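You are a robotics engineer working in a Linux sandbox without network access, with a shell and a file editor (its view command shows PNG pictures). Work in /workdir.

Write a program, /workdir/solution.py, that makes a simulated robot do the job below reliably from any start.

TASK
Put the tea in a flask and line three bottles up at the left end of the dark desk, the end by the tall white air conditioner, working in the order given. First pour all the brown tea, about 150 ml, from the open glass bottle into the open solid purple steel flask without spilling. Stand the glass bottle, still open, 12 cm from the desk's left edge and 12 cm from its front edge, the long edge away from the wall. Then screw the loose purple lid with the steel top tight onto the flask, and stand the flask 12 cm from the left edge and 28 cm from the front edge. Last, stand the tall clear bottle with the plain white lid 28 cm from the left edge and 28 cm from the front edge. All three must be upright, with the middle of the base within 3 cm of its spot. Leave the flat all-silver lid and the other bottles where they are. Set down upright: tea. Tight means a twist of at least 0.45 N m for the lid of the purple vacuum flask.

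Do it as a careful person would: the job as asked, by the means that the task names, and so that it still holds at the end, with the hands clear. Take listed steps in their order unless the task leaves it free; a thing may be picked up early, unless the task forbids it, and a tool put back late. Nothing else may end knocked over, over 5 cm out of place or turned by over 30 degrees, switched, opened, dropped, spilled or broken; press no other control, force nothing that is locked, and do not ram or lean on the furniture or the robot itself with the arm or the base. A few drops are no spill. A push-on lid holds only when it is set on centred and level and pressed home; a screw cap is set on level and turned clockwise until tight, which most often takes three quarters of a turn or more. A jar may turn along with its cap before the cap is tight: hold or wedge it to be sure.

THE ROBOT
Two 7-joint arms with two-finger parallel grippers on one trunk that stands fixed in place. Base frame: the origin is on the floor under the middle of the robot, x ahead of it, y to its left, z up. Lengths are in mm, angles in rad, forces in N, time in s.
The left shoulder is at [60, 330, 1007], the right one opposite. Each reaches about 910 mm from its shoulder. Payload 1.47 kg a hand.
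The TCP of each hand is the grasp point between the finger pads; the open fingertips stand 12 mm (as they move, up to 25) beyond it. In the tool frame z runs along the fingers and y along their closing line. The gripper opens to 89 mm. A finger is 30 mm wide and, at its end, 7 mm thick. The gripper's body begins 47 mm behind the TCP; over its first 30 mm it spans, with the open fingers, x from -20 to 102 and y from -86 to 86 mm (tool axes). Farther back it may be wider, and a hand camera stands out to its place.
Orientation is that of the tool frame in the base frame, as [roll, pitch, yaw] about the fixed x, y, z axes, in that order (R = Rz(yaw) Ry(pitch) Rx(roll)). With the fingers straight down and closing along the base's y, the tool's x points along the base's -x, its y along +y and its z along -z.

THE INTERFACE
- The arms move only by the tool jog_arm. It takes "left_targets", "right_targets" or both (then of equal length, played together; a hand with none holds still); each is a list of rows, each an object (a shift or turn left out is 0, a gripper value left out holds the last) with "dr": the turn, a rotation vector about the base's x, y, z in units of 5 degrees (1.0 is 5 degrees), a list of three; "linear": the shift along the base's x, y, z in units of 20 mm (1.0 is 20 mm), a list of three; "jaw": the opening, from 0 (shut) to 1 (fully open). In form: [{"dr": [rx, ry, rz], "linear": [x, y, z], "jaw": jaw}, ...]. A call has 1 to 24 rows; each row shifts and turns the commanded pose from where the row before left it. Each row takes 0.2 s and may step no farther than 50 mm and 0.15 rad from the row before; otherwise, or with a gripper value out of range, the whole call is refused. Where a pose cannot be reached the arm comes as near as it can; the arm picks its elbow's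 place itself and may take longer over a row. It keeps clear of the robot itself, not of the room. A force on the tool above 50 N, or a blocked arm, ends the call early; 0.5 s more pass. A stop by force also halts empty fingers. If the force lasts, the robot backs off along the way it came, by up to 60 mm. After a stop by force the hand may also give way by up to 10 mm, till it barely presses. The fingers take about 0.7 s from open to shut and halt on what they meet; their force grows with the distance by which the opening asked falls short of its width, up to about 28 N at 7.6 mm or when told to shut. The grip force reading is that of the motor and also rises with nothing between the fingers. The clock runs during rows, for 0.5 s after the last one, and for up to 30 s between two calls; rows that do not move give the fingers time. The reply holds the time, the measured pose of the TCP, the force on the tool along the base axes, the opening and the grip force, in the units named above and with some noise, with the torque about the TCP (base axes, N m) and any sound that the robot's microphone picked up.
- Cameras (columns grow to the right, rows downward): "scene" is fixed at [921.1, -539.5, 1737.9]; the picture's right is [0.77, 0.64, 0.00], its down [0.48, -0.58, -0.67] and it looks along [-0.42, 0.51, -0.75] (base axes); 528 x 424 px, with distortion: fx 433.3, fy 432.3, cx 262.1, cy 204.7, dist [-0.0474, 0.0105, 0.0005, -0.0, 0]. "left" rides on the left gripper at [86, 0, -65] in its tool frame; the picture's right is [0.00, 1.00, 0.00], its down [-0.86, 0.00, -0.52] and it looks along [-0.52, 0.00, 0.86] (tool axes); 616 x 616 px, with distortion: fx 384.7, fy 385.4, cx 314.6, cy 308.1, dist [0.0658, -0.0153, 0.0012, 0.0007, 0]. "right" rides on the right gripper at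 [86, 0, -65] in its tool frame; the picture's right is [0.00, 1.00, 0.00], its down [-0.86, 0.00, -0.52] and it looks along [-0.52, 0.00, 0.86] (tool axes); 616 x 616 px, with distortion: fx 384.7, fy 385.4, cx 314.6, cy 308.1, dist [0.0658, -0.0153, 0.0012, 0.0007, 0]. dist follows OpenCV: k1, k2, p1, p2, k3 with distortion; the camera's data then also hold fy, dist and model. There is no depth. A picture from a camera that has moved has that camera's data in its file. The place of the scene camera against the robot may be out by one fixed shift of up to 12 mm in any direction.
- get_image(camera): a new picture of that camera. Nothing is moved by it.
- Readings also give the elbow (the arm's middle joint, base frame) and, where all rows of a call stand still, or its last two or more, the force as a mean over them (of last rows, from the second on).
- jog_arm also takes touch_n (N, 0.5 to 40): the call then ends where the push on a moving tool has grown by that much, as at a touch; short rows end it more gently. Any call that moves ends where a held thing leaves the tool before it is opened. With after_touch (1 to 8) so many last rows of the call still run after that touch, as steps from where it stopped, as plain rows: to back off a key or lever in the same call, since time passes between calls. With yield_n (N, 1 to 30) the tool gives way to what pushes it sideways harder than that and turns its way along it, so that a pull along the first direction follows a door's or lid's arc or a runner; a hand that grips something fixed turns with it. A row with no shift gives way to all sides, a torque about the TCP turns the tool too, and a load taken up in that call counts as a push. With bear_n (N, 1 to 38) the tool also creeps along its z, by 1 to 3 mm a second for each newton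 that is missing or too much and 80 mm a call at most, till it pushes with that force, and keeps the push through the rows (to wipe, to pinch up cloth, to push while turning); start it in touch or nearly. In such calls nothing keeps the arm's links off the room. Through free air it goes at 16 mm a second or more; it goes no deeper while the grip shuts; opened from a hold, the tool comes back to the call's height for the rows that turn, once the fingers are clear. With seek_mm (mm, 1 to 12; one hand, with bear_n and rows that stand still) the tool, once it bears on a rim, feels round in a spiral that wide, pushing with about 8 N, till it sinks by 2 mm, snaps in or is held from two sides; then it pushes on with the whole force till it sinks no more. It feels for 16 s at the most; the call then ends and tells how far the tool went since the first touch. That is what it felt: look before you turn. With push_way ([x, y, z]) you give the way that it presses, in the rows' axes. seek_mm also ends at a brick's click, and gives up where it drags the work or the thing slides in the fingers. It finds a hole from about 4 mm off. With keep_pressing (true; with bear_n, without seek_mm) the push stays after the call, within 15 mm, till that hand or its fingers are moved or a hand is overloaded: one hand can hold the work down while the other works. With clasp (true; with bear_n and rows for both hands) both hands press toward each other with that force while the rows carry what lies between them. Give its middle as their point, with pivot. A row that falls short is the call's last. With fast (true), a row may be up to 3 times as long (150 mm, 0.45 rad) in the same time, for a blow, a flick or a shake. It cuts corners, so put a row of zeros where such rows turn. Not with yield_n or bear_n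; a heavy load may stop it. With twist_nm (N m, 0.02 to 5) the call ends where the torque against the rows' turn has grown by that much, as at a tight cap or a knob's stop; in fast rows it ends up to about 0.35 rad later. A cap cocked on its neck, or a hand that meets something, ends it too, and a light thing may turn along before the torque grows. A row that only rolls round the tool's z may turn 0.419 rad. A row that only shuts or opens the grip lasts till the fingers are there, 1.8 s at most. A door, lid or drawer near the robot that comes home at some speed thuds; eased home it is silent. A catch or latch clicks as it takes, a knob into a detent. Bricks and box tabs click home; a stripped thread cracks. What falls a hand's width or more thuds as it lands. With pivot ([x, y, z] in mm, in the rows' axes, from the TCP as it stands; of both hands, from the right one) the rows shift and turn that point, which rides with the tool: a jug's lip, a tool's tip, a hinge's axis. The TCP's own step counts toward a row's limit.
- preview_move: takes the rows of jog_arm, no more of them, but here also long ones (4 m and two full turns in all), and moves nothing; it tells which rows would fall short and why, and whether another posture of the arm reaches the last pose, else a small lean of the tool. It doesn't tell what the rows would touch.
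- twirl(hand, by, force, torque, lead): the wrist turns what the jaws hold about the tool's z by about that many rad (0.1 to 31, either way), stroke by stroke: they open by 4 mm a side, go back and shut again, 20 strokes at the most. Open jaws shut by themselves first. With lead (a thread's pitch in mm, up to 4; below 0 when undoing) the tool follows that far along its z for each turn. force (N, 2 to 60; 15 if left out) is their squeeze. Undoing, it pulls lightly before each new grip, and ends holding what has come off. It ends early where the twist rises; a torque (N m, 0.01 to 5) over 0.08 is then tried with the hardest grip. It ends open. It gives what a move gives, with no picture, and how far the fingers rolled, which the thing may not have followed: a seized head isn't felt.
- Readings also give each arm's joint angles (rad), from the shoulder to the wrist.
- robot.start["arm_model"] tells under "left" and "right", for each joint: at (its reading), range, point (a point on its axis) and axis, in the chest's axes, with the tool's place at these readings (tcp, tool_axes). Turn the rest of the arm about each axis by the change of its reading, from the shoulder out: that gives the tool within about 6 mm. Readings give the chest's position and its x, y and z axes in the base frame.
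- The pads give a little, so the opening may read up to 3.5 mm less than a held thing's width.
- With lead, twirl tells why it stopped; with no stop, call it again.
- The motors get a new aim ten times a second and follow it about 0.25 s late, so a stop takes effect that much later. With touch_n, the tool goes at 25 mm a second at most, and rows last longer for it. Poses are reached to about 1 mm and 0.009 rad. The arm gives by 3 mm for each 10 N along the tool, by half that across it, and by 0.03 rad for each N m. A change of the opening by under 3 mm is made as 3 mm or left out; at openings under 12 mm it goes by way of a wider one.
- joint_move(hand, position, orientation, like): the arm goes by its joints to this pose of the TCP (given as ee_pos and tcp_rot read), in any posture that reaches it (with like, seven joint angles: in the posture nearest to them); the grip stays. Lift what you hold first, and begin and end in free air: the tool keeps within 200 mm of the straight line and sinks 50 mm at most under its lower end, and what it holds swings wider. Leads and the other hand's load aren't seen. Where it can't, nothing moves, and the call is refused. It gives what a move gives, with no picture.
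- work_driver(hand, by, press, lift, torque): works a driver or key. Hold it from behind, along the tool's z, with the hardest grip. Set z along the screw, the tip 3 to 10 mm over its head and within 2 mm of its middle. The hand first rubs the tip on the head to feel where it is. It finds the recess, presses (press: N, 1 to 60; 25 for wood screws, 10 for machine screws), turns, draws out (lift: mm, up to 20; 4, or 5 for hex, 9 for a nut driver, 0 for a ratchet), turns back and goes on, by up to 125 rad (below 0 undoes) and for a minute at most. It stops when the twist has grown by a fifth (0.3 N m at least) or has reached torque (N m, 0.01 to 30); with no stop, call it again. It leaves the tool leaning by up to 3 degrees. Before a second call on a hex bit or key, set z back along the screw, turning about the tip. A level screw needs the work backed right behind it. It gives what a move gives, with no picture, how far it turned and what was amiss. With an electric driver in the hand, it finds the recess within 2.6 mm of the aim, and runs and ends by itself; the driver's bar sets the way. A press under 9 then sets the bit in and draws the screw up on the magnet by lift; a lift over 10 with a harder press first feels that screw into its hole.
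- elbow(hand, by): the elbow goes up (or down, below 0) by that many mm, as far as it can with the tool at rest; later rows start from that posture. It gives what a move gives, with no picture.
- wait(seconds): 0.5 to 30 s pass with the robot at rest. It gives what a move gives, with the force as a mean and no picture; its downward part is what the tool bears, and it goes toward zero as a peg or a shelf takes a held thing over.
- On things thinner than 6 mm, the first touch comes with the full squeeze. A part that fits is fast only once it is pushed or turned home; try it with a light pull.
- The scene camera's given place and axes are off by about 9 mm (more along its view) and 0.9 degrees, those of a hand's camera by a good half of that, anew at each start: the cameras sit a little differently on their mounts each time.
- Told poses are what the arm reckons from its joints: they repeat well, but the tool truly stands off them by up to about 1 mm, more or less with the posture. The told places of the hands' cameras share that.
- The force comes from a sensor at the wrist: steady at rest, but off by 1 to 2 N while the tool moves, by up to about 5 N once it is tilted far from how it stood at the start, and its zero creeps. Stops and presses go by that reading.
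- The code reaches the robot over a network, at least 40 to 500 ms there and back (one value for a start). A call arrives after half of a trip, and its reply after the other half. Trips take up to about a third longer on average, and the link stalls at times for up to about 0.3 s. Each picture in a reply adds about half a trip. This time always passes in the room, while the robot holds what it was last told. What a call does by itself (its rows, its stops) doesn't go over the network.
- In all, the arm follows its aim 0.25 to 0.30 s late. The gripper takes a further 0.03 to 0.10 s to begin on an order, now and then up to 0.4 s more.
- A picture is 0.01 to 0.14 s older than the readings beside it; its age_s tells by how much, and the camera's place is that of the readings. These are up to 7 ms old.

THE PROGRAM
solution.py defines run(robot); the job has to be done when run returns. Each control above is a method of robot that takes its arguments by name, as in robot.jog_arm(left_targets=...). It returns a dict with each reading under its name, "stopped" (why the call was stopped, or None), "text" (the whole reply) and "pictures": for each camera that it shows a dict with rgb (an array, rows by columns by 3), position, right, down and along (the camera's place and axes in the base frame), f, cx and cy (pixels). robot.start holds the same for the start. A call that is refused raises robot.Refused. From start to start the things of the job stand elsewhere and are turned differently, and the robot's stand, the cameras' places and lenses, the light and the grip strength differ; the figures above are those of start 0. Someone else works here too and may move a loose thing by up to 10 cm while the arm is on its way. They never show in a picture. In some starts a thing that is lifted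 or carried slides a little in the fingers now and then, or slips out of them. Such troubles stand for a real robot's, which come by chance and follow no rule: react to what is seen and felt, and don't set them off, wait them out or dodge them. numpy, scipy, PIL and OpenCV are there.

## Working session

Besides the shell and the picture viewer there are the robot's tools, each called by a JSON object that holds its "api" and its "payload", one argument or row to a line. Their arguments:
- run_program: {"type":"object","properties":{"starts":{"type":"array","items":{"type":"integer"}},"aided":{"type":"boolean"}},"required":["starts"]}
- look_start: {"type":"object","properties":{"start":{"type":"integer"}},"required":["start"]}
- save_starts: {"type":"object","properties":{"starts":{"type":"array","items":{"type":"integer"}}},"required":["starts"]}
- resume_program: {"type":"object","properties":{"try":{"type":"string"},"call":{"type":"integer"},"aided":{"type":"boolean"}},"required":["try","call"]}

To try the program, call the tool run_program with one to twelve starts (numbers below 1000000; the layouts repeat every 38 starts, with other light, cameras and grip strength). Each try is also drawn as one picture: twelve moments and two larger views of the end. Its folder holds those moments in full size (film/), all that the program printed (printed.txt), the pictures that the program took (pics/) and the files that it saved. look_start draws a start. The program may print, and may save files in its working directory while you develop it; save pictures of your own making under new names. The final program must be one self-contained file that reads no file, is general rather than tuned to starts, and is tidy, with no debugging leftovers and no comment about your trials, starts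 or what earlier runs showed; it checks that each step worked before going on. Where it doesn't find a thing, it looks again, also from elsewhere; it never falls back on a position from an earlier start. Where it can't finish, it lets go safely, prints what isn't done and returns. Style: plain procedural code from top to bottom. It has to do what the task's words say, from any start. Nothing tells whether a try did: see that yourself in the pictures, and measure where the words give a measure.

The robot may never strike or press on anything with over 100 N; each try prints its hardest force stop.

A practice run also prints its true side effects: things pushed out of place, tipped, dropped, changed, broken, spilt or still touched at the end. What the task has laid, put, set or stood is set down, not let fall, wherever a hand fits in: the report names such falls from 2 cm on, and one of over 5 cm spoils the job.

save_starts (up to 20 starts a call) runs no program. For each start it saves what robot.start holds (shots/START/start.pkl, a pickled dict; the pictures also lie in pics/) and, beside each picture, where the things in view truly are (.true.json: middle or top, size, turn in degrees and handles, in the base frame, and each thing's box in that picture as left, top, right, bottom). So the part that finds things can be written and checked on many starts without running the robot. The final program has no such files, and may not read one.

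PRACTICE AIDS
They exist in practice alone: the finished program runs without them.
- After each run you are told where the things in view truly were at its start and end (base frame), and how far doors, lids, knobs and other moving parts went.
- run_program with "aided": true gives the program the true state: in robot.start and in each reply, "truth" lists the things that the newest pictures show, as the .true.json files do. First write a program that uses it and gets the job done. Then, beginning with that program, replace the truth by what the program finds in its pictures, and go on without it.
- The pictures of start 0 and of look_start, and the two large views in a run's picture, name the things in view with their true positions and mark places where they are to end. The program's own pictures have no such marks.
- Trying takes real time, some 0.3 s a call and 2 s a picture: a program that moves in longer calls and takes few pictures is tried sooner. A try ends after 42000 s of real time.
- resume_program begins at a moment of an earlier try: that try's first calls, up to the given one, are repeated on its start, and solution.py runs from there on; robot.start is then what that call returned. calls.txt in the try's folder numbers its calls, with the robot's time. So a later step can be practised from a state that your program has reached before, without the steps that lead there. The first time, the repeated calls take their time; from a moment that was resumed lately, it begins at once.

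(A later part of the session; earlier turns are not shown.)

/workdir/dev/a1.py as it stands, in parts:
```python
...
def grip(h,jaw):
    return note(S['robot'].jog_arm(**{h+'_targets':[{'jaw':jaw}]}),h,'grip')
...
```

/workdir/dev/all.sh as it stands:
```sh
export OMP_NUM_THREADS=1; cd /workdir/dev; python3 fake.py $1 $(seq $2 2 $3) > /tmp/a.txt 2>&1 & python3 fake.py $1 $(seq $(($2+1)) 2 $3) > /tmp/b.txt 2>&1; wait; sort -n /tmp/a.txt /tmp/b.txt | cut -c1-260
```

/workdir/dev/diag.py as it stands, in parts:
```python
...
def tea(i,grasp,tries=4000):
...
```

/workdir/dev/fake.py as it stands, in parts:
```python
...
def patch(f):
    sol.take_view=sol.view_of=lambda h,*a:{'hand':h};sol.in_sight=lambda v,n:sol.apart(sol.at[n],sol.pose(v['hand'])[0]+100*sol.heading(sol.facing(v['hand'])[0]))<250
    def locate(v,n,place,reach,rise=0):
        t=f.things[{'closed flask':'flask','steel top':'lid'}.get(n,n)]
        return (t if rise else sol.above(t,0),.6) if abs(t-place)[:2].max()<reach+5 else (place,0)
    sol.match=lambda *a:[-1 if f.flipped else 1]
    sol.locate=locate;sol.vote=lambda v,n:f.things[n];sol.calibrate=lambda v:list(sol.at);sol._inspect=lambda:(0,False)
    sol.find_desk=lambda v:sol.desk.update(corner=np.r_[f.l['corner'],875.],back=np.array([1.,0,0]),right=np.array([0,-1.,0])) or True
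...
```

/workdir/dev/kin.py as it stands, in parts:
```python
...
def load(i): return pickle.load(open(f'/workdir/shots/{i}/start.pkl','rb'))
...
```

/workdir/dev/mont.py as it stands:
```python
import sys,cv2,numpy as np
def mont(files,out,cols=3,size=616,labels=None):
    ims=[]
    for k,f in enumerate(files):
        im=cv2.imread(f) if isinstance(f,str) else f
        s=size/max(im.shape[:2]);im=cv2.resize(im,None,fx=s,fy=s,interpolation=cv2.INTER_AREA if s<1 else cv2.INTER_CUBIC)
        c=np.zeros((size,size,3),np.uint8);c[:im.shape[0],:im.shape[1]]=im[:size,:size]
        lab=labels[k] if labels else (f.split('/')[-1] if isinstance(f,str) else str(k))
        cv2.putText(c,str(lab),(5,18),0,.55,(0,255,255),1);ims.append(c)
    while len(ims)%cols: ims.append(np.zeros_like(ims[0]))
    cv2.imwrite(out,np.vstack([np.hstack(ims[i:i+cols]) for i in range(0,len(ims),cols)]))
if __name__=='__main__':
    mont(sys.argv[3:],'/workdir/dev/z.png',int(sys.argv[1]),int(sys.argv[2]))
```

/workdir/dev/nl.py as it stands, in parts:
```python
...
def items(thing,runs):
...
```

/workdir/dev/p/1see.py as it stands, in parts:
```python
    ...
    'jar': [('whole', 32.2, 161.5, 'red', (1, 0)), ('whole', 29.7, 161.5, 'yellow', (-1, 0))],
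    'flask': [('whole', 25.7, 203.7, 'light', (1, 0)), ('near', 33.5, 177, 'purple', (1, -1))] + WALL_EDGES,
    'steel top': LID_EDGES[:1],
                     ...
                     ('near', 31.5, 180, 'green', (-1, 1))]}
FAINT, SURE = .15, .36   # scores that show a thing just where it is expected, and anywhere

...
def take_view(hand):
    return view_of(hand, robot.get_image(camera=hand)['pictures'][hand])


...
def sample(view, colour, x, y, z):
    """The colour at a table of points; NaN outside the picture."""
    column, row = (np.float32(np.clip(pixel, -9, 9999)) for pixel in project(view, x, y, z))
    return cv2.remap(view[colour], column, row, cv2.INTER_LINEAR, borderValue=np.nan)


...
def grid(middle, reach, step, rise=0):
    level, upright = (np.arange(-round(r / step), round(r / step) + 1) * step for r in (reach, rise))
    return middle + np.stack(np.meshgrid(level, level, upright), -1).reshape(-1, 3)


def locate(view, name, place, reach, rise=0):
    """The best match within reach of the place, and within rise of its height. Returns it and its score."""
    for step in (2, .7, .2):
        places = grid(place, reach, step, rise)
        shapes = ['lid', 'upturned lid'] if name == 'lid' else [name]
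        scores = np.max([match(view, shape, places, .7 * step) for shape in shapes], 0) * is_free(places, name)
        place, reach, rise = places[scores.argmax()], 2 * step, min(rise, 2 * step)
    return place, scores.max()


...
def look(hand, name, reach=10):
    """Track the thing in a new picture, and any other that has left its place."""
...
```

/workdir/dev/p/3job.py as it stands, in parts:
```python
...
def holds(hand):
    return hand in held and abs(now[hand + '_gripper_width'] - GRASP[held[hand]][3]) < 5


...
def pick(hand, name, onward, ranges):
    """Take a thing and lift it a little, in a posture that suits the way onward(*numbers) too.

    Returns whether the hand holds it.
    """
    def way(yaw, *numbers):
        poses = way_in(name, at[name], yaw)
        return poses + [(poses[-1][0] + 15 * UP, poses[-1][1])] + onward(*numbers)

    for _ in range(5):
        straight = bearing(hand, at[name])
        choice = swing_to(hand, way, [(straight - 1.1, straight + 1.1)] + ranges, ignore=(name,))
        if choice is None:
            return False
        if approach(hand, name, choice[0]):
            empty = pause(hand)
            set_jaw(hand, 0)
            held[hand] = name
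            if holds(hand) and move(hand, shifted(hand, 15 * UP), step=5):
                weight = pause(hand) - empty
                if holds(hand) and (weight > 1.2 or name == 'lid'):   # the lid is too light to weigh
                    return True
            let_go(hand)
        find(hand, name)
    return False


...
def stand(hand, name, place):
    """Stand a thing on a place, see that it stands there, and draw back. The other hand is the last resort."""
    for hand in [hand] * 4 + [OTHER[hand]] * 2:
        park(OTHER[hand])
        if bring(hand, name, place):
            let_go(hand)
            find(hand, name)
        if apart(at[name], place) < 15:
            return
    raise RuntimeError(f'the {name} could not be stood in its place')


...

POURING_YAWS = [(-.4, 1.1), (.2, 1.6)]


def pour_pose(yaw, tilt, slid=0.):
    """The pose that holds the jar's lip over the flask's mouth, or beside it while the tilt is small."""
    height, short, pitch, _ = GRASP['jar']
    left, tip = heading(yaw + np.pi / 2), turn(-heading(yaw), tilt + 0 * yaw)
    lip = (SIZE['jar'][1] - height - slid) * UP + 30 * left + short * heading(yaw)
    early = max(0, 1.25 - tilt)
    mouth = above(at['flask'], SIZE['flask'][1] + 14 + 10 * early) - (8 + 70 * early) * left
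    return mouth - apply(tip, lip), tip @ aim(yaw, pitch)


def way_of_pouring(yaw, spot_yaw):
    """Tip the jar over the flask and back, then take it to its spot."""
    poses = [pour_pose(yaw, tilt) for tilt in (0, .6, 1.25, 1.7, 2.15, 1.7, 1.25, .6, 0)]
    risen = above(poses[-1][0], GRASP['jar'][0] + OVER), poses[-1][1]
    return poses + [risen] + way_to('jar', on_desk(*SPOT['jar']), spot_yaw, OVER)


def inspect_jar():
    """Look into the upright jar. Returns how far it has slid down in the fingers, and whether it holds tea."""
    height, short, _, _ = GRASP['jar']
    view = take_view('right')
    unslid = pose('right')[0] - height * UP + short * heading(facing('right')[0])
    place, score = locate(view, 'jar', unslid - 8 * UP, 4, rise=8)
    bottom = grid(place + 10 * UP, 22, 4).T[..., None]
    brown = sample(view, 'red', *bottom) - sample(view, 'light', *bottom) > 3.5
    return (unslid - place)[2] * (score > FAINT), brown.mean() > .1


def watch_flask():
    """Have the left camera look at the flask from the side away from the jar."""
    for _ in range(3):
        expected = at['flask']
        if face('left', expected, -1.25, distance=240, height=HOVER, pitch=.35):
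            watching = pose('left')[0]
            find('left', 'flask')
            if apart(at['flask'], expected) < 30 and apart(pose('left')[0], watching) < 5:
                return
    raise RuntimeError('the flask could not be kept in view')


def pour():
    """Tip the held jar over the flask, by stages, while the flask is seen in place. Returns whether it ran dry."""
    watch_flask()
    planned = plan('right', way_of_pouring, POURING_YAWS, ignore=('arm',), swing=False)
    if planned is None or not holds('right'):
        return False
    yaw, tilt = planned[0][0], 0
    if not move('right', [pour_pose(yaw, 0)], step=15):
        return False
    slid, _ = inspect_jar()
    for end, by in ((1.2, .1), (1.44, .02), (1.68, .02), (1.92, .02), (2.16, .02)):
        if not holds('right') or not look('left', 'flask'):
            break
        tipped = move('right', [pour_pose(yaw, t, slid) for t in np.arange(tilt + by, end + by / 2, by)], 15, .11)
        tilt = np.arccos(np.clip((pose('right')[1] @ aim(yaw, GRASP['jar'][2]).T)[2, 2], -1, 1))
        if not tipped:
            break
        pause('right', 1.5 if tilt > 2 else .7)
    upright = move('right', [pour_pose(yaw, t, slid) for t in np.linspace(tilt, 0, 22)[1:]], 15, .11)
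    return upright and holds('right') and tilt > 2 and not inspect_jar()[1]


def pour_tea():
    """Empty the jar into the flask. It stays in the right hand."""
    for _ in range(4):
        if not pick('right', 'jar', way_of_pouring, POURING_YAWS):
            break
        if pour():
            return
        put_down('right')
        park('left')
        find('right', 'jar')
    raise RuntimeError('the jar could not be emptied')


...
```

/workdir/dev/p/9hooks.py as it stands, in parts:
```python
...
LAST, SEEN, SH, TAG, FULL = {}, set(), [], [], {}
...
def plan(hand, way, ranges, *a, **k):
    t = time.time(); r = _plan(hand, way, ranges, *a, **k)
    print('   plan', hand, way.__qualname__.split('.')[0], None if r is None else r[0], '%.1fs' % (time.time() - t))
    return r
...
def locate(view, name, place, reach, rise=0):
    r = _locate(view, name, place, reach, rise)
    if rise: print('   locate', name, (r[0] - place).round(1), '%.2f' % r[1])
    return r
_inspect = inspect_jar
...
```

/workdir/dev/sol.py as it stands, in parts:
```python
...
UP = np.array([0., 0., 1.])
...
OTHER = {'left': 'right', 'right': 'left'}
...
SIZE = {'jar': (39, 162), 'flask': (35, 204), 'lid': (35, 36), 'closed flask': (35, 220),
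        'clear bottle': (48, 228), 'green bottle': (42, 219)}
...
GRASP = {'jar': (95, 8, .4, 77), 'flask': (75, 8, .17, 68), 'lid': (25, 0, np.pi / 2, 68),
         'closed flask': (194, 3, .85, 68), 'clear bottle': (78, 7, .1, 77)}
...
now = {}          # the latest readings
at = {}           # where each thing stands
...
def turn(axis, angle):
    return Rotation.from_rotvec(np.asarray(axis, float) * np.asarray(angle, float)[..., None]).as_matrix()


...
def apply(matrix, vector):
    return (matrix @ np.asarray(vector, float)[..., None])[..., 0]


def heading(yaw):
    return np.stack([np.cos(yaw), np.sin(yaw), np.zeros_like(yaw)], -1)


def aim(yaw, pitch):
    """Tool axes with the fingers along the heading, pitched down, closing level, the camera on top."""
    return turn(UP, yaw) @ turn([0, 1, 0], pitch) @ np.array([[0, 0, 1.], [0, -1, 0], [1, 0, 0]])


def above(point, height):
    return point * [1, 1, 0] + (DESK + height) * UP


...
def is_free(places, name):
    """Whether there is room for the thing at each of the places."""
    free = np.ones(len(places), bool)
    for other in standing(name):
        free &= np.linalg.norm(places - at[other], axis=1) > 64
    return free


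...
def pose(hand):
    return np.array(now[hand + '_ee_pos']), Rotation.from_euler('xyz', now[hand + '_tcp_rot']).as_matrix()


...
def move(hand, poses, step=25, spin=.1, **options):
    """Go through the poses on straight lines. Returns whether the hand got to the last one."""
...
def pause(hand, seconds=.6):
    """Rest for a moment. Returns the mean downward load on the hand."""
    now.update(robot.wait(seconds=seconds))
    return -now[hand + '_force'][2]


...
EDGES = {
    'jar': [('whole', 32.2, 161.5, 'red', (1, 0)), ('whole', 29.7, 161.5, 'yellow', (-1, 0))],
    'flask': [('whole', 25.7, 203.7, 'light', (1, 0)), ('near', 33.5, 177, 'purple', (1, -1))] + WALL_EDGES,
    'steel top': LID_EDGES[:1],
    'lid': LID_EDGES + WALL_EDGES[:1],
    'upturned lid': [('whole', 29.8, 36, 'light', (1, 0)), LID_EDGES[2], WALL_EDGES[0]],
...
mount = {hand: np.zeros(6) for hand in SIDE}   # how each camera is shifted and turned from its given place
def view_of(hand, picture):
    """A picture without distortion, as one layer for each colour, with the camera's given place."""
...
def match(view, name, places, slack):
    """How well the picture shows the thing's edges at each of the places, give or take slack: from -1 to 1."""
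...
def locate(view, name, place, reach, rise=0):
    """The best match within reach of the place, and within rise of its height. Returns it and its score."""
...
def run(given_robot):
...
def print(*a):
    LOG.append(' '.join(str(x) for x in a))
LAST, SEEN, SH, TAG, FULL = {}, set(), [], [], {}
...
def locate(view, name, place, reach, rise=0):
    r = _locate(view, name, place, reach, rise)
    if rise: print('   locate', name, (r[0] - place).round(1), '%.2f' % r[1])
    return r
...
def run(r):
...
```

{"api": "resume_program", "payload": {
  "try": "013_start26",
  "call": 198,
  "aided": true
}}

```text
start 26: the program ran to its end; ended at 618 s after 49 calls; force stops 0; side effects: none; picture: runs/015_start26/film.png
truly, at the start (base frame, mm): yellow glass tea bottle middle [603.0, -354.0, 956.0], turned -85.0 degrees; purple vacuum flask middle [566.0, -121.0, 977.0], turned 114.0 degrees; clear bottle with the white lid middle [750.0, -150.0, 976.0], turned -90.0 degrees; lid of the purple vacuum flask middle [420.0, -180.0, 893.0], turned -90.0 degrees
truly, at the end (base frame, mm): yellow glass tea bottle middle [465.0, 181.0, 956.0], turned -38.0 degrees; purple vacuum flask middle [625.0, 180.0, 977.0], turned 155.0 degrees; desk top [696.0, -400.0, 875.0], turned -90.0 degrees; clear bottle with the white lid middle [621.0, 17.0, 976.0], turned -74.0 degrees; lid of the clear bottle with the white lid middle [622.0, 13.0, 1053.0], turned -74.0 degrees; loop of the white bottle middle [634.0, -30.0, 1040.0]; lid of the purple vacuum flask middle [625.0, 180.0, 1077.0], turned -53.0 degrees; catch button of the pink jug middle [895.0, 0.0, 1034.0], slid to -0.0 (shut 0.0, open 3.0); stiff handle of the pink jug middle [908.0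, 0.0, 995.0], turned to -30.9 degrees (shut -30.0, open 90.0); flip cover of the pink jug middle [949.0, 0.0, 1069.0], turned to 0.2 degrees (shut 0.0, open 125.0); lid of the pink straw jug middle [949.0, 0.0, 979.0], turned -90.0 degrees; lid of the green water bottle middle [640.0, -489.0, 1077.0], turned -82.0 degrees; stiff carrying ring of the black bottle middle [921.0, 180.0, 1060.0], turned to -14.5 degrees (shut -14.0, open 90.0)
truly, parts that move: catch button of the pink jug slides from 0 (shut) to 3 (open) mm: -0 at the start, -0 to -0 on the way, -0 at the end; stiff carrying ring of the black bottle turns from -14 (shut) to 90 (open) degrees: -14.5 at the start, -14.5 to -14.5 on the way, -14.5 at the end; stiff handle of the pink jug turns from -30 (shut) to 90 (open) degrees: -30.9 at the start, -30.9 to -30.9 on the way, -30.9 at the end; flip cover of the pink jug turns from 0 (shut) to 125 (open) degrees: 0.2 at the start, 0.2 to 0.2 on the way, 0.2 at the end
```

```bash
cd /workdir; sed 's/ q \[[^]]*\]//' runs/015_start26/log.txt | cut -c1-170 | grep -v "^[0-9]* .*\(swing_to>move\|approach>move\)" | head -70
```

```text
1 let_go>set_jaw r t510 [745.0, -152.3, 993.3] F [0.5, -1.0, 0.0] w 88.8
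2 let_go>move r t515 [673.5, -207.4, 976.1] F [0.4, -0.8, -0.1] w 88.8
3 let_go>move r t518 [674.7, -207.4, 1204.2] F [0.7, -0.4, -0.6] w 88.8
   track r clear bottle 110 0.42 shift 2.1 err [-0.1 -0.7] 
   plan right pick [0.75 1.08] 1.8s
5 bring>pick>swing_to r t522 [678.3, -216.2, 1205.3] F [0.4, -0.6, -0.4] w 88.8
   track r clear bottle 10 0.53 shift 0.2 err [-0.1 -0.5] 
   track r clear bottle 10 0.54 shift 0.5 err [ 0.4 -0.5] 
   track r clear bottle 10 0.43 shift 0.2 err [ 0.4 -0.3] 
   track r clear bottle 10 0.29 shift 2.1 err [0.9 1.7] 
   track r clear bottle 10 0.40 shift 1.5 err [1.6 0.4] 
17 bring>pick>pause r t544 [745.1, -153.4, 953.3] F [0.4, -0.7, -0.3] w 88.8
18 bring>pick>set_jaw r t546 [745.0, -153.4, 953.4] F [0.9, -0.1, 0.1] w 77.2
19 bring>pick>move r t548 [745.2, -153.2, 968.5] F [0.8, -0.5, -4.6] w 77.2
      ~ clear bottle [ 749. -149.  991.] tilt 0 yaw -90.0  in r [23.  -0.5  3.1] 
20 bring>pick>pause r t549 [745.3, -153.3, 968.3] F [0.7, -0.5, -4.4] w 77.2
   plan right carry [ 1.11 -0.09] 0.4s
21 bring>carry>move r t551 [745.2, -153.5, 973.2] F [0.1, 0.5, -0.3] w 78.4 stopped in row 2 (right hand): TOUCH
      ~ clear bottle [ 749. -149.  976.] tilt 0 yaw -95.0  in r [ 3.3 -0.8  5.5] 
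   plan right carry [ 0.78 -0.03] 0.2s
22 put_down>carry>move r t552 [744.9, -153.4, 973.5] F [-0.4, -0.3, -1.1] w 77.6 stopped in row 3 (right hand): TOUCH
23 put_down>lower>move r t554 [745.1, -153.6, 973.3] F [1.1, -0.3, -0.3] w 77.6 stopped in row 4 (right hand): TOUCH
24 put_down>let_go>set_jaw r t555 [745.2, -153.5, 973.5] F [0.6, -0.8, -0.1] w 88.8
25 put_down>let_go>move r t560 [677.8, -213.2, 962.7] F [0.8, -0.6, -0.1] w 88.8
26 put_down>let_go>move r t563 [678.1, -213.6, 1204.7] F [1.2, -0.6, -0.3] w 88.8
   track r clear bottle 110 0.53 shift 2.1 err [ 0.  -0.6] 
   plan right pick [0.75 1.09] 1.5s
28 bring>pick>swing_to r t566 [678.1, -216.6, 1205.5] F [1.0, -0.2, -0.1] w 88.8
   track r clear bottle 10 0.53 shift 0.5 err [ 0.5 -0.4] 
   track r clear bottle 10 0.54 shift 0.4 err [ 0.3 -0.8] 
   track r clear bottle 10 0.46 shift 0.7 err [ 0.8 -0.3] 
   track r clear bottle 10 0.28 shift 0.4 err [1.  0.1] 
   track r clear bottle 10 0.39 shift 1.2 err [2.1 0.6] 
40 bring>pick>pause r t589 [745.6, -154.7, 953.1] F [0.9, -0.3, -0.3] w 88.8
41 bring>pick>set_jaw r t591 [745.8, -154.1, 953.7] F [-0.4, -1.4, 1.6] w 77.6
42 bring>pick>move r t593 [746.7, -153.9, 969.9] F [0.7, -0.5, -4.8] w 77.6
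      ~ clear bottle [ 750. -150.  980.] tilt 0 yaw -97.0  in r [10.5 -0.6  4.1] 
43 bring>pick>pause r t595 [746.6, -154.2, 969.4] F [0.5, -0.4, -5.0] w 77.6
   plan right carry [ 1.08 -0.11] 0.4s
44 bring>carry>move r t606 [618.9, 13.3, 976.7] F [0.9, -0.7, -5.2] w 77.2
      ~ clear bottle [621.  17. 982.] tilt 0 yaw -74.0  in r [5.7 0.1 3.7] 
45 carry>lower>move r t608 [619.1, 13.5, 970.7] F [0.7, -0.3, -3.1] w 77.2 stopped in row 6 (right hand): TOUCH
      ~ clear bottle [621.  17. 976.] tilt 0 yaw -74.0  in r [5.7 0.  3.4] 
46 stand>let_go>set_jaw r t609 [618.9, 13.2, 970.8] F [0.5, -0.6, 0.0] w 88.8
47 stand>let_go>move r t614 [576.8, -65.3, 962.1] F [0.7, -0.7, -0.5] w 88.8
48 stand>let_go>move r t617 [576.2, -65.7, 1204.9] F [0.8, -0.2, -0.3] w 88.8
   track r clear bottle 110 0.53 shift 3.1 err [ 0.  -0.4] 
```

```bash
cd /workdir; cat > dev/slides.py <<'E'
import re,glob,sys,numpy as np
for f in sorted(glob.glob('/workdir/runs/*/log.txt')):
    if f.split('/')[3][:3]<sys.argv[1]: continue
    last={};call='';ev=[];grip={}
    for l in open(f):
        if l[0].isdigit():
            call=' '.join(l.split()[:2]);h=l.split()[2]
            if 'set_jaw' in call or 'screw' in call or 'twirl' in l: last={k:v for k,v in last.items() if k[1]!=h};grip[h]=float(re.search(r' w ([\d.]+)',l).group(1))<80
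            if 'left the tool' in l: ev.append(call+' LOST')
        m=re.match(r'\s+~ (jar|flask|lid|clear bottle) ',l)
        if m:
            for h,v in re.findall(r'in (\w) \[([^\]]*)\]',l):
                if not grip.get(h): continue
                v=np.array(v.split(),float);k=(m.group(1),h)
                ref=last.get(k)
                if ref is None and k[0] in('jar',) : ref=np.array([-9.8,0,12.8])
                if ref is not None and np.linalg.norm(v-ref)>4.5: ev.append(f"{call} {k[0]} {(v-ref).round().tolist()} tilt {re.search(r'tilt (\d+)',l).group(1)}")
                last[k]=v
    if ev: print(f.split('/')[3],'; '.join(ev)[:700])
E
python3 dev/slides.py 007; grep -m3 "~ jar" runs/013_start25/log.txt
```

```text
010_start1 70 stand>carry>move jar [-7.0, 0.0, 3.0] tilt 1; 164 stand>carry>move flask [-18.0, 8.0, 18.0] tilt 5; 164 stand>carry>move lid [-17.0, -0.0, 19.0] tilt 5
010_start2 99 close_flask>move LOST; 99 close_flask>move lid [17.0, 2.0, 100.0] tilt 0
010_start4 133 close_flask flask [1.0, 4.0, -3.0] tilt 0
010_start5 149 close_flask>move lid [0.0, 1.0, 6.0] tilt 0
010_start7 49 serve_tea>pour>move jar [-5.0, -0.0, 4.0] tilt 82
013_start24 43 pour_tea>pick>move jar [-2.0, 0.0, 4.0] tilt 1; 70 bring>carry>move jar [-12.0, 1.0, 5.0] tilt 1; 95 close_flask>fetch_lid>move LOST
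013_start26 70 bring>carry>move jar [-7.0, -0.0, 3.0] tilt 1; 150 bring>carry>move flask [-18.0, 0.0, 19.0] tilt 0; 150 bring>carry>move lid [-18.0, 0.0, 19.0] tilt 0; 196 bring>carry>move clear bottle [-17.0, -1.0, 2.0] tilt 0
015_start26 21 bring>carry>move clear bottle [-20.0, -0.0, 2.0] tilt 0; 44 bring>carry>move clear bottle [-5.0, 1.0, -0.0] tilt 0
      ~ jar [ 655. -319.  971.] tilt 0 yaw 168.0  in r [-9.2 -0.1 15.1] 
      ~ jar [ 574. -253. 1025.] tilt 0 yaw -174.0  in r [-9.  -0.1 15.1] 
      ~ jar [ 576. -224. 1094.] tilt 69 yaw 180.0  in r [-9.5  0.6 15.2] 
```

```bash
cd /workdir/dev; cat > st.py <<'E'
from nl import *
import mont
cal=pickle.load(open('cal.pkl','rb'));print(list(cal)[:4], list(cal.values())[0])
ims=[];labs=[]
for d in sorted(glob.glob('/workdir/runs/010_*')):
    name=os.path.basename(d);SH=ds.run(name)
    for s in SH:
        if s['cam']=='right' and s['held'].get('right')=='jar':
            now.update(s['r']);p,R=pose('right')
            tilt=np.arccos(np.clip((R@aim(0.,.4).T)[2,2],-1,1))
            print(name,s['n'],'%.2f'%tilt,(s['true']['jar']-p)@R, 'jar' in s['seen'])
            if name in('010_start7','010_start4'): ims.append(ds.bgr(s['pic']));labs.append('%s %.2f'%(name,tilt))
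mont.mont(ims[:12],'z.png',4,400,labs)
E
python3 st.py 2>&1 | grep -v -e Warn -e return | head -40
```

```text
['008_start0', '008_start19', '010_start1', '010_start2'] {'left': array([-0.17, -4.47, -5.78, -0.02,  1.38,  0.21]), 'right': array([-0.66,  1.17, -8.64, -2.74, -0.63,  3.35])}
010_start1 44 0.00 [-9.63 -1.38 13.95] True
010_start1 48 1.20 [-10.62  -0.76  13.  ] True
010_start1 52 1.44 [-9.64 -0.33 12.39] True
010_start1 56 1.68 [-10.08  -0.29  12.49] True
010_start1 60 1.92 [-10.05  -0.24  13.33] True
010_start1 63 2.16 [-10.04   0.28  13.11] True
010_start1 66 0.00 [-10.7    0.25  13.73] True
010_start10 44 0.00 [-10.45   0.42  13.54] True
010_start10 48 1.20 [-9.89  0.54 13.34] True
010_start10 52 1.44 [-9.73  0.28 12.82] True
010_start10 56 1.68 [-10.5   -0.58  13.4 ] True
010_start10 60 1.92 [-10.06  -0.23  13.62] True
010_start10 63 2.16 [-9.63 -0.06 13.34] True
010_start10 66 0.01 [-10.57  -0.07  13.96] True
010_start2 44 0.00 [-9.19  0.25 13.38] True
010_start2 48 1.20 [-10.56  -0.1   12.92] True
010_start2 52 1.44 [-9.54  0.35 12.27] True
010_start2 56 1.68 [-10.28   0.28  12.94] True
010_start2 60 1.92 [-9.81 -0.05 13.02] True
010_start2 63 2.16 [-9.59 -0.25 13.  ] True
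010_start2 66 0.00 [-10.3   -0.23  13.08] True
010_start4 44 0.00 [-9.95 -0.95 13.53] True
010_start4 48 1.20 [-9.08 -0.32 13.11] True
010_start4 52 1.44 [-9.5  -0.23 13.16] True
010_start4 56 1.68 [-9.42  0.16 13.01] True
010_start4 60 1.92 [-9.   -0.22 12.93] True
010_start4 63 2.16 [-9.41 -0.02 12.96] True
010_start4 66 0.00 [-9.53 -0.45 12.85] True
010_start5 67 0.00 [-9.25 -0.42 13.49] True
010_start5 71 1.19 [-8.13 -1.13 12.5 ] True
010_start5 75 1.44 [-7.76 -0.77 13.  ] True
010_start5 79 1.68 [-7.35 -0.88 13.03] True
010_start5 83 1.92 [-7.14 -0.52 12.88] True
010_start5 86 2.16 [-6.7   0.36 12.37] True
010_start5 89 0.01 [-8.67  0.05 13.04] True
010_start6 44 0.00 [-9.82  0.27 13.54] True
010_start6 48 1.20 [-9.96  0.4  13.05] True
010_start6 52 1.44 [-9.31  0.3  12.9 ] True
010_start6 56 1.68 [-10.31   0.3   12.7 ] True
```

View /workdir/dev/z.png

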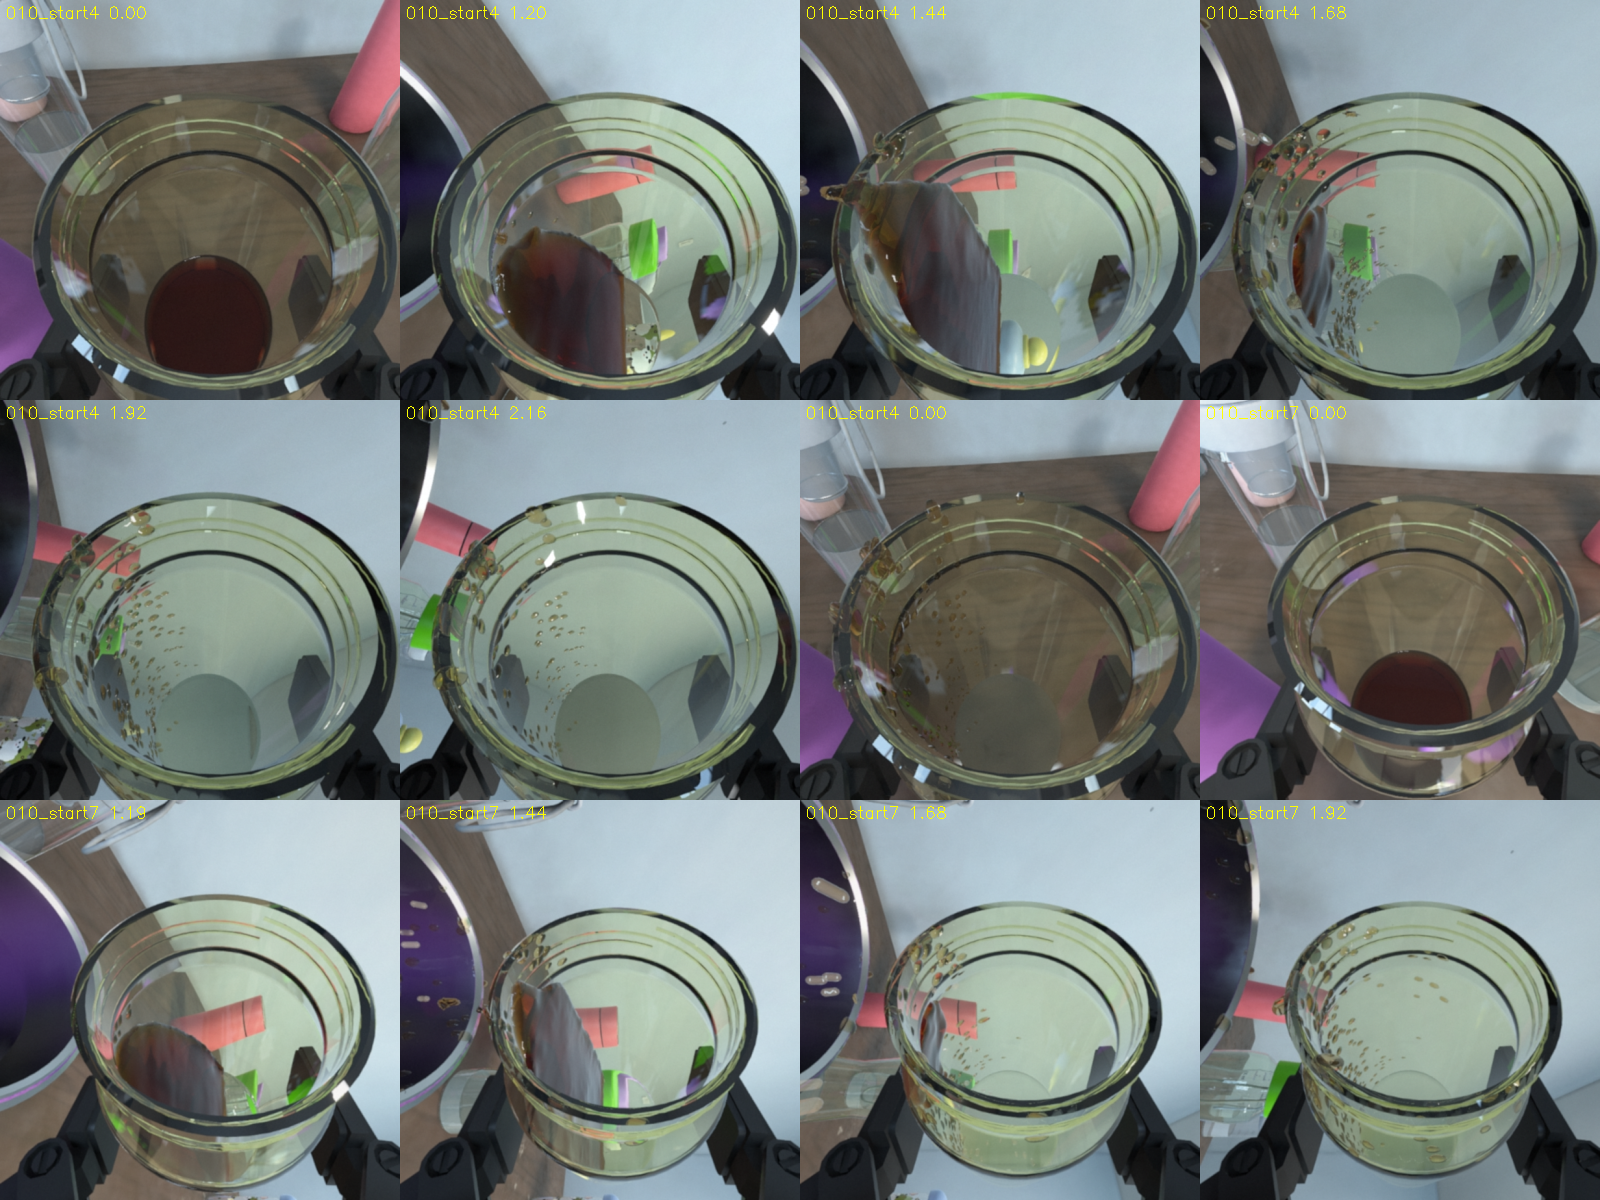

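```bash
cd /workdir/dev; cat > st.py <<'E'
from nl import *
cal=pickle.load(open('cal.pkl','rb'))
I=[]
for d in sorted(glob.glob('/workdir/runs/010_*')):
    name=os.path.basename(d);SH=ds.run(name)
    for s in SH:
        if s['cam']=='right' and s['held'].get('right')=='jar':
            now.update(s['r']);p,R=pose('right');v=view_of('right',s['pic'])
            tilt=np.arccos(np.clip((R@aim(0.,.4).T)[2,2],-1,1))
            T=aim(0.,.4)@R.T
            v.update(position=T@(v['position']-p),axes=T@v['axes'])
            I.append((name,tilt,v,T@(s['true']['jar']-p)-81*UP))
M={'jar':EDGES['jar'],'dark':[('whole',32.2,161.5,'light',(1,0)),('whole',29.7,161.5,'light',(-1,0))],
 'mix':[('whole',32.2,161.5,'light',(1,0)),('whole',29.7,161.5,'yellow',(-1,0))],
 'mix3':[('whole',32.2,161.5,'light',(1,0)),('whole',29.7,161.5,'light',(-1,0)),('whole',29.7,161.5,'yellow',(-1,0))]}
for lab,e in M.items():
    EDGES['x']=e;res={}
    for name,tilt,v,t in I:
        mount.update(cal[name]);p,sc=locate(v,'x',np.array([8.,0,-95-14]),4,rise=18)
        res.setdefault(round(tilt*4)/4,[]).append(np.r_[(p-t),sc])
    print(lab)
    for k,r in sorted(res.items()): r=np.array(r);print('  ',k,'z err',r[:,2].min().round(1),r[:,2].max().round(1),'xy',np.abs(r[:,:2]).max().round(1),'score',r[:,3].min().round(2),r[:,3].mean().round(2))
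E
python3 st.py 2>&1 | grep -v -e Warn -e return | head -40
```

```text
jar
   0.0 z err -23.5 1.2 xy 7.5 score 0.24 0.34
   1.25 z err -24.8 -0.6 xy 4.7 score 0.17 0.3
   1.5 z err -25.7 -0.6 xy 5.2 score 0.17 0.27
   1.75 z err -25.1 0.1 xy 9.7 score 0.22 0.27
   2.0 z err -25.6 -1.2 xy 4.0 score 0.16 0.28
   2.25 z err -25.2 2.0 xy 7.2 score 0.11 0.26
dark
   0.0 z err -24.8 0.4 xy 7.7 score 0.11 0.28
   1.25 z err -24.2 -1.1 xy 6.1 score 0.24 0.37
   1.5 z err -23.4 -0.7 xy 4.2 score 0.22 0.37
   1.75 z err -24.3 -1.5 xy 4.7 score 0.19 0.34
   2.0 z err -25.2 -1.0 xy 5.6 score 0.23 0.38
   2.25 z err -19.7 -1.4 xy 2.4 score 0.18 0.37
mix
   0.0 z err -23.4 3.7 xy 5.9 score 0.15 0.29
   1.25 z err -23.9 0.5 xy 5.9 score 0.18 0.26
   1.5 z err -23.6 2.1 xy 5.8 score 0.19 0.23
   1.75 z err -25.2 1.0 xy 2.3 score 0.18 0.24
   2.0 z err -25.4 0.4 xy 6.4 score 0.21 0.26
   2.25 z err -2.2 4.8 xy 6.4 score 0.13 0.22
mix3
   0.0 z err -23.3 4.4 xy 7.7 score 0.1 0.24
   1.25 z err -21.9 1.2 xy 6.1 score 0.23 0.31
   1.5 z err -17.7 1.1 xy 4.0 score 0.21 0.28
   1.75 z err -17.0 1.1 xy 7.1 score 0.2 0.28
   2.0 z err -22.3 0.6 xy 3.6 score 0.19 0.27
   2.25 z err -19.4 0.1 xy 3.2 score 0.17 0.26
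```

```bash
cd /workdir/dev; python3 - <<'E'
s=open('st.py').read()
s=s.replace("for lab,e in M.items():","M['all']=M['jar']+M['dark'];del M['mix']\nfor lab,e in M.items():")
s=s.replace("""        mount.update(cal[name]);p,sc=locate(v,'x',np.array([8.,0,-95-14]),4,rise=18)
""","""      for dl in (0,8,15):
        mount.update(cal[name]);p,sc=locate(v,'x',np.array([8.,0,t[2]+dl-8]),4,rise=8)
""")
open('st.py','w').write(s)
E
python3 st.py 2>&1 | grep -v -e Warn -e return | head -40
```

```text
jar
   0.0 z err -16.0 3.5 xy 7.5 score 0.16 0.33
   1.25 z err -2.6 -0.7 xy 7.9 score 0.17 0.27
   1.5 z err -12.0 2.4 xy 5.4 score 0.15 0.22
   1.75 z err -17.0 5.8 xy 7.2 score 0.13 0.23
   2.0 z err -6.0 1.1 xy 4.2 score 0.16 0.23
   2.25 z err -13.8 0.1 xy 7.2 score 0.14 0.23
dark
   0.0 z err -16.0 5.1 xy 7.7 score 0.1 0.22
   1.25 z err -14.6 3.4 xy 7.6 score 0.13 0.37
   1.5 z err -17.6 0.2 xy 5.9 score 0.14 0.36
   1.75 z err -19.9 4.2 xy 8.1 score 0.15 0.37
   2.0 z err -17.3 -1.0 xy 7.0 score 0.19 0.4
   2.25 z err -19.7 1.7 xy 7.4 score 0.12 0.4
mix3
   0.0 z err -16.6 4.5 xy 7.7 score 0.11 0.25
   1.25 z err -17.5 1.2 xy 7.8 score 0.16 0.31
   1.5 z err -2.5 1.2 xy 5.8 score 0.09 0.27
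   1.75 z err -17.0 1.1 xy 7.1 score 0.15 0.28
   2.0 z err -17.2 3.1 xy 7.4 score 0.14 0.27
   2.25 z err -13.8 8.4 xy 9.3 score 0.13 0.27
all
   0.0 z err -16.6 4.7 xy 4.8 score 0.11 0.27
   1.25 z err -14.5 1.2 xy 7.9 score 0.15 0.32
   1.5 z err -17.6 2.1 xy 8.1 score 0.14 0.28
   1.75 z err -17.0 5.8 xy 7.1 score 0.13 0.27
   2.0 z err -17.4 3.3 xy 7.0 score 0.14 0.29
   2.25 z err -14.0 5.4 xy 7.2 score 0.12 0.28
```

```bash
cd /workdir/dev; python3 - <<'E'
s=open('st.py').read()
s=s[:s.index("for lab,e in M.items():")]+"""
for lab in ('jar','dark'):
  EDGES['x']=M[lab];print(lab);out={}
  for name,tilt,v,t in I:
    if (tilt>1.5) or (lab=='jar')!=(tilt<.5): continue
    mount.update(cal[name]);o=out.setdefault(name,[])
    for dl in (0,15):
        p,sc=locate(v,'x',np.array([8.,0,t[2]+dl-8]),8,rise=8);o.append('%s %.2f'%((p-t).round().astype(int),sc))
  for n,o in out.items(): print(n,' | '.join(o))
"""
open('st2.py','w').write(s)
E
python3 st2.py 2>&1 | grep -v -e Warn -e return | head -40
```

```text
jar
010_start1 [2 0 0] 0.38 | [2 0 0] 0.38 | [2 0 0] 0.35 | [2 0 0] 0.35
010_start10 [1 0 0] 0.40 | [1 0 0] 0.40 | [ 0 -1  0] 0.37 | [ 0 -1  0] 0.37
010_start2 [ 6  1 -1] 0.33 | [ 6  1 -1] 0.33 | [ 7  0 -1] 0.21 | [ 7  0 -1] 0.21
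010_start4 [-2  0 -1] 0.38 | [-2  0 -1] 0.38 | [-2  1 -1] 0.33 | [-2  1 -1] 0.34
010_start5 [ 2  2 -1] 0.41 | [ 2  2 -1] 0.41 | [ 2  2 -2] 0.33 | [0 3 0] 0.26
010_start6 [ 0 -2 -2] 0.30 | [ 0 -2 -2] 0.30 | [ 0 -2 -2] 0.24 | [ 0 -2 -3] 0.21
010_start7 [2 0 0] 0.44 | [2 0 0] 0.44 | [ 4 -1  0] 0.39 | [ 4 -1  0] 0.39
010_start8 [2 0 0] 0.31 | [2 1 0] 0.30 | [0 1 1] 0.25 | [0 1 1] 0.25
dark
010_start1 [ 2  0 -1] 0.39 | [ 2  0 -1] 0.39 | [ 2  0 -2] 0.37 | [0 2 0] 0.18
010_start10 [ 1  0 -2] 0.39 | [ 1  0 -2] 0.39 | [ 1  0 -2] 0.43 | [ 1  0 -2] 0.41
010_start2 [ 8  0 -2] 0.32 | [ 8  0 -2] 0.31 | [ 8  1 -3] 0.27 | [ 2  2 -1] 0.14
010_start4 [-2  1 -2] 0.38 | [-2  1 -2] 0.37 | [-2  1 -2] 0.37 | [-2  1 -2] 0.36
010_start5 [ 2  0 -2] 0.36 | [ 2  0 -2] 0.36 | [ 2  0 -2] 0.35 | [ 2  0 -2] 0.39
010_start6 [-1 -2 -2] 0.42 | [-1 -2 -2] 0.42 | [ 0 -2 -2] 0.40 | [ 0 -2 -2] 0.38
010_start7 [ 2 -1 -1] 0.50 | [ 2 -1 -1] 0.51 | [ 3 -2 -1] 0.49 | [ 3 -2 -1] 0.49
010_start8 [ 1  0 -1] 0.32 | [ 1  0 -1] 0.31 | [ 1  0 -1] 0.32 | [ 1  0 -1] 0.32
```

```bash
cd /workdir/dev; cat > sub.py <<'E'
def sub(f,pairs):
    s=open(f).read()
    for a,b in pairs:
        assert s.count(a)==1,a
        s=s.replace(a,b)
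    open(f,'w').write(s)
E
python3 - <<'E'
from sub import sub
sub('p/1see.py',[("""    'flask': [('whole', 25.7""","""    'dark rim': [('whole', 32.2, 161.5, 'light', (1, 0)), ('whole', 29.7, 161.5, 'light', (-1, 0))],
    'flask': [('whole', 25.7"""),
("""FAINT, SURE =""","""EITHER = {'lid': ('lid', 'upturned lid'), 'held jar': ('jar', 'dark rim')}   # things that can look two ways
FAINT, SURE ="""),
("""        shapes = ['lid', 'upturned lid'] if name == 'lid' else [name]
        scores = np.max([match(view, shape, places, .7 * step) for shape in shapes], 0) * is_free(places, name)
""","""        scores = np.max([match(view, shape, places, .7 * step) for shape in EITHER.get(name, [name])], 0)
        scores *= is_free(places, name)
""")])
s=open('p/3job.py').read()
a=s.index("POURING_YAWS =");b=s.index("def way_of_pouring")
s=s[:a]+'''POURING_YAWS = [(-.4, 1.1), (.2, 1.6)]
STAGES = (1.2, 1.32, 1.44, 1.56, 1.68, 1.92, 2.16)   # tilts at which the pouring halts for a look
# The place of the jar from the TCP as it is grasped, with the jar upright and the hand heading along x.
AS_GRASPED = np.array([GRASP['jar'][1], 0., -GRASP['jar'][0]])


def pour_pose(yaw, tilt, jar=AS_GRASPED):
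    """The pose that holds the jar's lip over the flask's mouth, or beside it while the tilt is small."""
    tip = turn(-heading(yaw), tilt + 0 * yaw)
    lip = apply(tip @ turn(UP, yaw), jar + [0, 30, SIZE['jar'][1]])
    early, slid = max(0, 1.25 - tilt), max(0, (AS_GRASPED - jar)[2])
    over = above(at['flask'], SIZE['flask'][1] + 13 + 10 * early + .6 * slid)
    return over - (8 + 70 * early) * heading(yaw + np.pi / 2) - lip, tip @ aim(yaw, GRASP['jar'][2])


'''+s[b:]
a=s.index("def inspect_jar");b=s.index("def watch_flask")
s=s[:a]+'''def inspect_jar(jar):
    """Look into the held jar, which may have slid from that place. Returns its place, and whether it holds tea."""
    position, rot = pose('right')
    view, level = take_view('right'), aim(0., GRASP['jar'][2]) @ rot.T
    view.update(position=level @ (view['position'] - position), axes=level @ view['axes'])
    place, score = locate(view, 'held jar', jar - 7 * UP, 8, rise=8)
    if score > FAINT:
        jar = place
    bottom = grid(jar + 10 * UP, 22, 4).T[..., None]
    brown = sample(view, 'red', *bottom) - sample(view, 'light', *bottom) > 3.5
    return jar, brown.mean() > .1


'''+s[b:]
a=s.index("def pour():");b=s.index("def pour_tea")
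s=s[:a]+'''def pour():
    """Tip the held jar over the flask, by stages, while both are seen in place. Returns whether it ran dry."""
    watch_flask()
    planned = plan('right', way_of_pouring, POURING_YAWS, ignore=('arm',), swing=False)
    if planned is None or not holds('right'):
        return False
    yaw, tilt, jar = planned[0][0], 0, inspect_jar(AS_GRASPED)[0]
    if not move('right', [pour_pose(yaw, 0, jar)], step=15):
        return False
    for end in STAGES:
        jar = inspect_jar(jar)[0]
        if not holds('right') or (AS_GRASPED - jar)[2] > 30 or not look('left', 'flask'):
            break
        by = .02 if tilt else .1
        tipped = move('right', [pour_pose(yaw, t, jar) for t in np.arange(end, tilt + by / 2, -by)[::-1]], 15, .11)
        tilt = np.arccos(np.clip((pose('right')[1] @ aim(yaw, GRASP['jar'][2]).T)[2, 2], -1, 1))
        if not tipped:
            break
        pause('right', 1.5 if tilt > 2 else .5)
    upright = move('right', [pour_pose(yaw, t, jar) for t in np.linspace(tilt, 0, 22)[1:]], 15, .11)
    return upright and holds('right') and tilt > 2 and not inspect_jar(jar)[1]


'''+s[b:]
s=s.replace("""    for _ in range(4):
        if not pick('right', 'jar'""","""    for _ in range(5):
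        if not pick('right', 'jar'""")
s=s.replace("[hand] * 4 + [OTHER[hand]] * 2","[hand] * 6 + [OTHER[hand]] * 3")
open('p/3job.py','w').write(s)
sub('p/9hooks.py',[("""def inspect_jar():
    r = _inspect(); print('   jar slid, tea', r); return r""","""def inspect_jar(jar):
    r = _inspect(jar); p, R = pose('right')
    print('   jar slid, tea', (r[0] - AS_GRASPED).round(1), r[1], 'true', (aim(0., .4) @ R.T @ (LAST['jar'] - p) - 81 * UP - AS_GRASPED).round(1) if 'jar' in LAST else ''); return r"""),
("    if rise: print('   locate', name,","    if rise: print('   locate', name,")])
sub('fake.py',[("sol._inspect=lambda:(0,False)","sol._inspect=lambda j:(j,False)")])
s=open('st2.py').read()
s=s[:s.index("for lab in (")]+"""
out={}
for name,tilt,v,t in I:
    mount.update(cal[name]);o=out.setdefault(name,[]);e=[]
    for dl in (0,8,15):
        p,sc=locate(v,'held jar',np.array([8.,0,t[2]+dl-7]),8,rise=8);e.append(np.r_[p-t,sc])
    e=np.array(e);k=np.abs(e[:,2]).argmax();o.append('%s %.2f'%(e[k,:3].round().astype(int),e[k,3]))
for n,o in out.items(): print(n,' | '.join(o))
"""
open('st2.py','w').write(s)
E
python3 st2.py 2>&1 | grep -v -e Warn -e return | head -40; cd ..;  bash dev/mk.sh dev; timeout 400 bash dev/all.sh n 20 37
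```

```text
010_start1 [2 0 0] 0.38 | [ 2  0 -1] 0.39 | [ 2  0 -2] 0.37 | [ 2  0 -2] 0.39 | [ 1  1 -2] 0.40 | [ 1  1 -2] 0.46 | [2 0 0] 0.35
010_start10 [1 0 0] 0.40 | [ 1  0 -2] 0.39 | [-4  3  2] 0.19 | [-4  2  2] 0.21 | [-7  5  4] 0.17 | [ 0  0 -2] 0.43 | [ 0 -1  0] 0.37
010_start2 [ 6  1 -1] 0.33 | [ 8  0 -2] 0.31 | [ 8  0 -3] 0.27 | [ 8  0 -3] 0.29 | [ 8  1 -3] 0.28 | [ 7  1 -3] 0.29 | [ 7  0 -1] 0.22
010_start4 [-2  0 -1] 0.38 | [-2  1 -2] 0.37 | [-2  1 -2] 0.37 | [-2  2 -3] 0.36 | [-2  2 -3] 0.41 | [-2  2 -3] 0.40 | [-2  1 -1] 0.34
010_start5 [ 2  2 -1] 0.41 | [ 2  0 -2] 0.36 | [ 2  0 -2] 0.38 | [ 2  0 -3] 0.42 | [ 2  0 -3] 0.42 | [ 2  1 -4] 0.43 | [ 2  2 -2] 0.33
010_start6 [ 0 -2 -2] 0.30 | [-1 -2 -2] 0.40 | [ 0 -2 -2] 0.38 | [ 0 -2 -2] 0.42 | [ 0 -2 -2] 0.42 | [-1 -2 -2] 0.43 | [ 0 -2 -2] 0.24
010_start7 [2 0 0] 0.44 | [ 2 -1 -1] 0.51 | [ 3 -2 -1] 0.49 | [-5  4  6] 0.17 | [ 3 -1 -2] 0.46 | [ 3 -2 -2] 0.46 | [ 4 -1  0] 0.39
010_start8 [2 0 0] 0.31 | [ 1  0 -1] 0.31 | [ 1  0 -1] 0.32 | [ 1  0 -1] 0.33 | [ 1 -1 -1] 0.38 | [ 1  0 -2] 0.39 | [0 1 1] 0.25
20 ok 23s fails 0 [] {}
21 ok 21s fails 0 [] {}
22 ok 23s fails 0 [] {}
23 ok 22s fails 0 [] {}
24 ok 24s fails 0 [] {}
25 ok 23s fails 0 [] {}
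26 ok 23s fails 0 [] {}
27 ok 22s fails 0 [] {}
28 ok 24s fails 0 [] {}
29 ok 23s fails 0 [] {}
30 ok 25s fails 0 [] {}
31 ok 29s fails 0 [] {}
32 ok 32s fails 0 [] {}
33 ok 32s fails 0 [] {}
34 ok 27s fails 0 [] {}
35 ok 31s fails 0 [] {}
36 ok 35s fails 0 [] {}
37 ok 34s fails 0 [] {}
```

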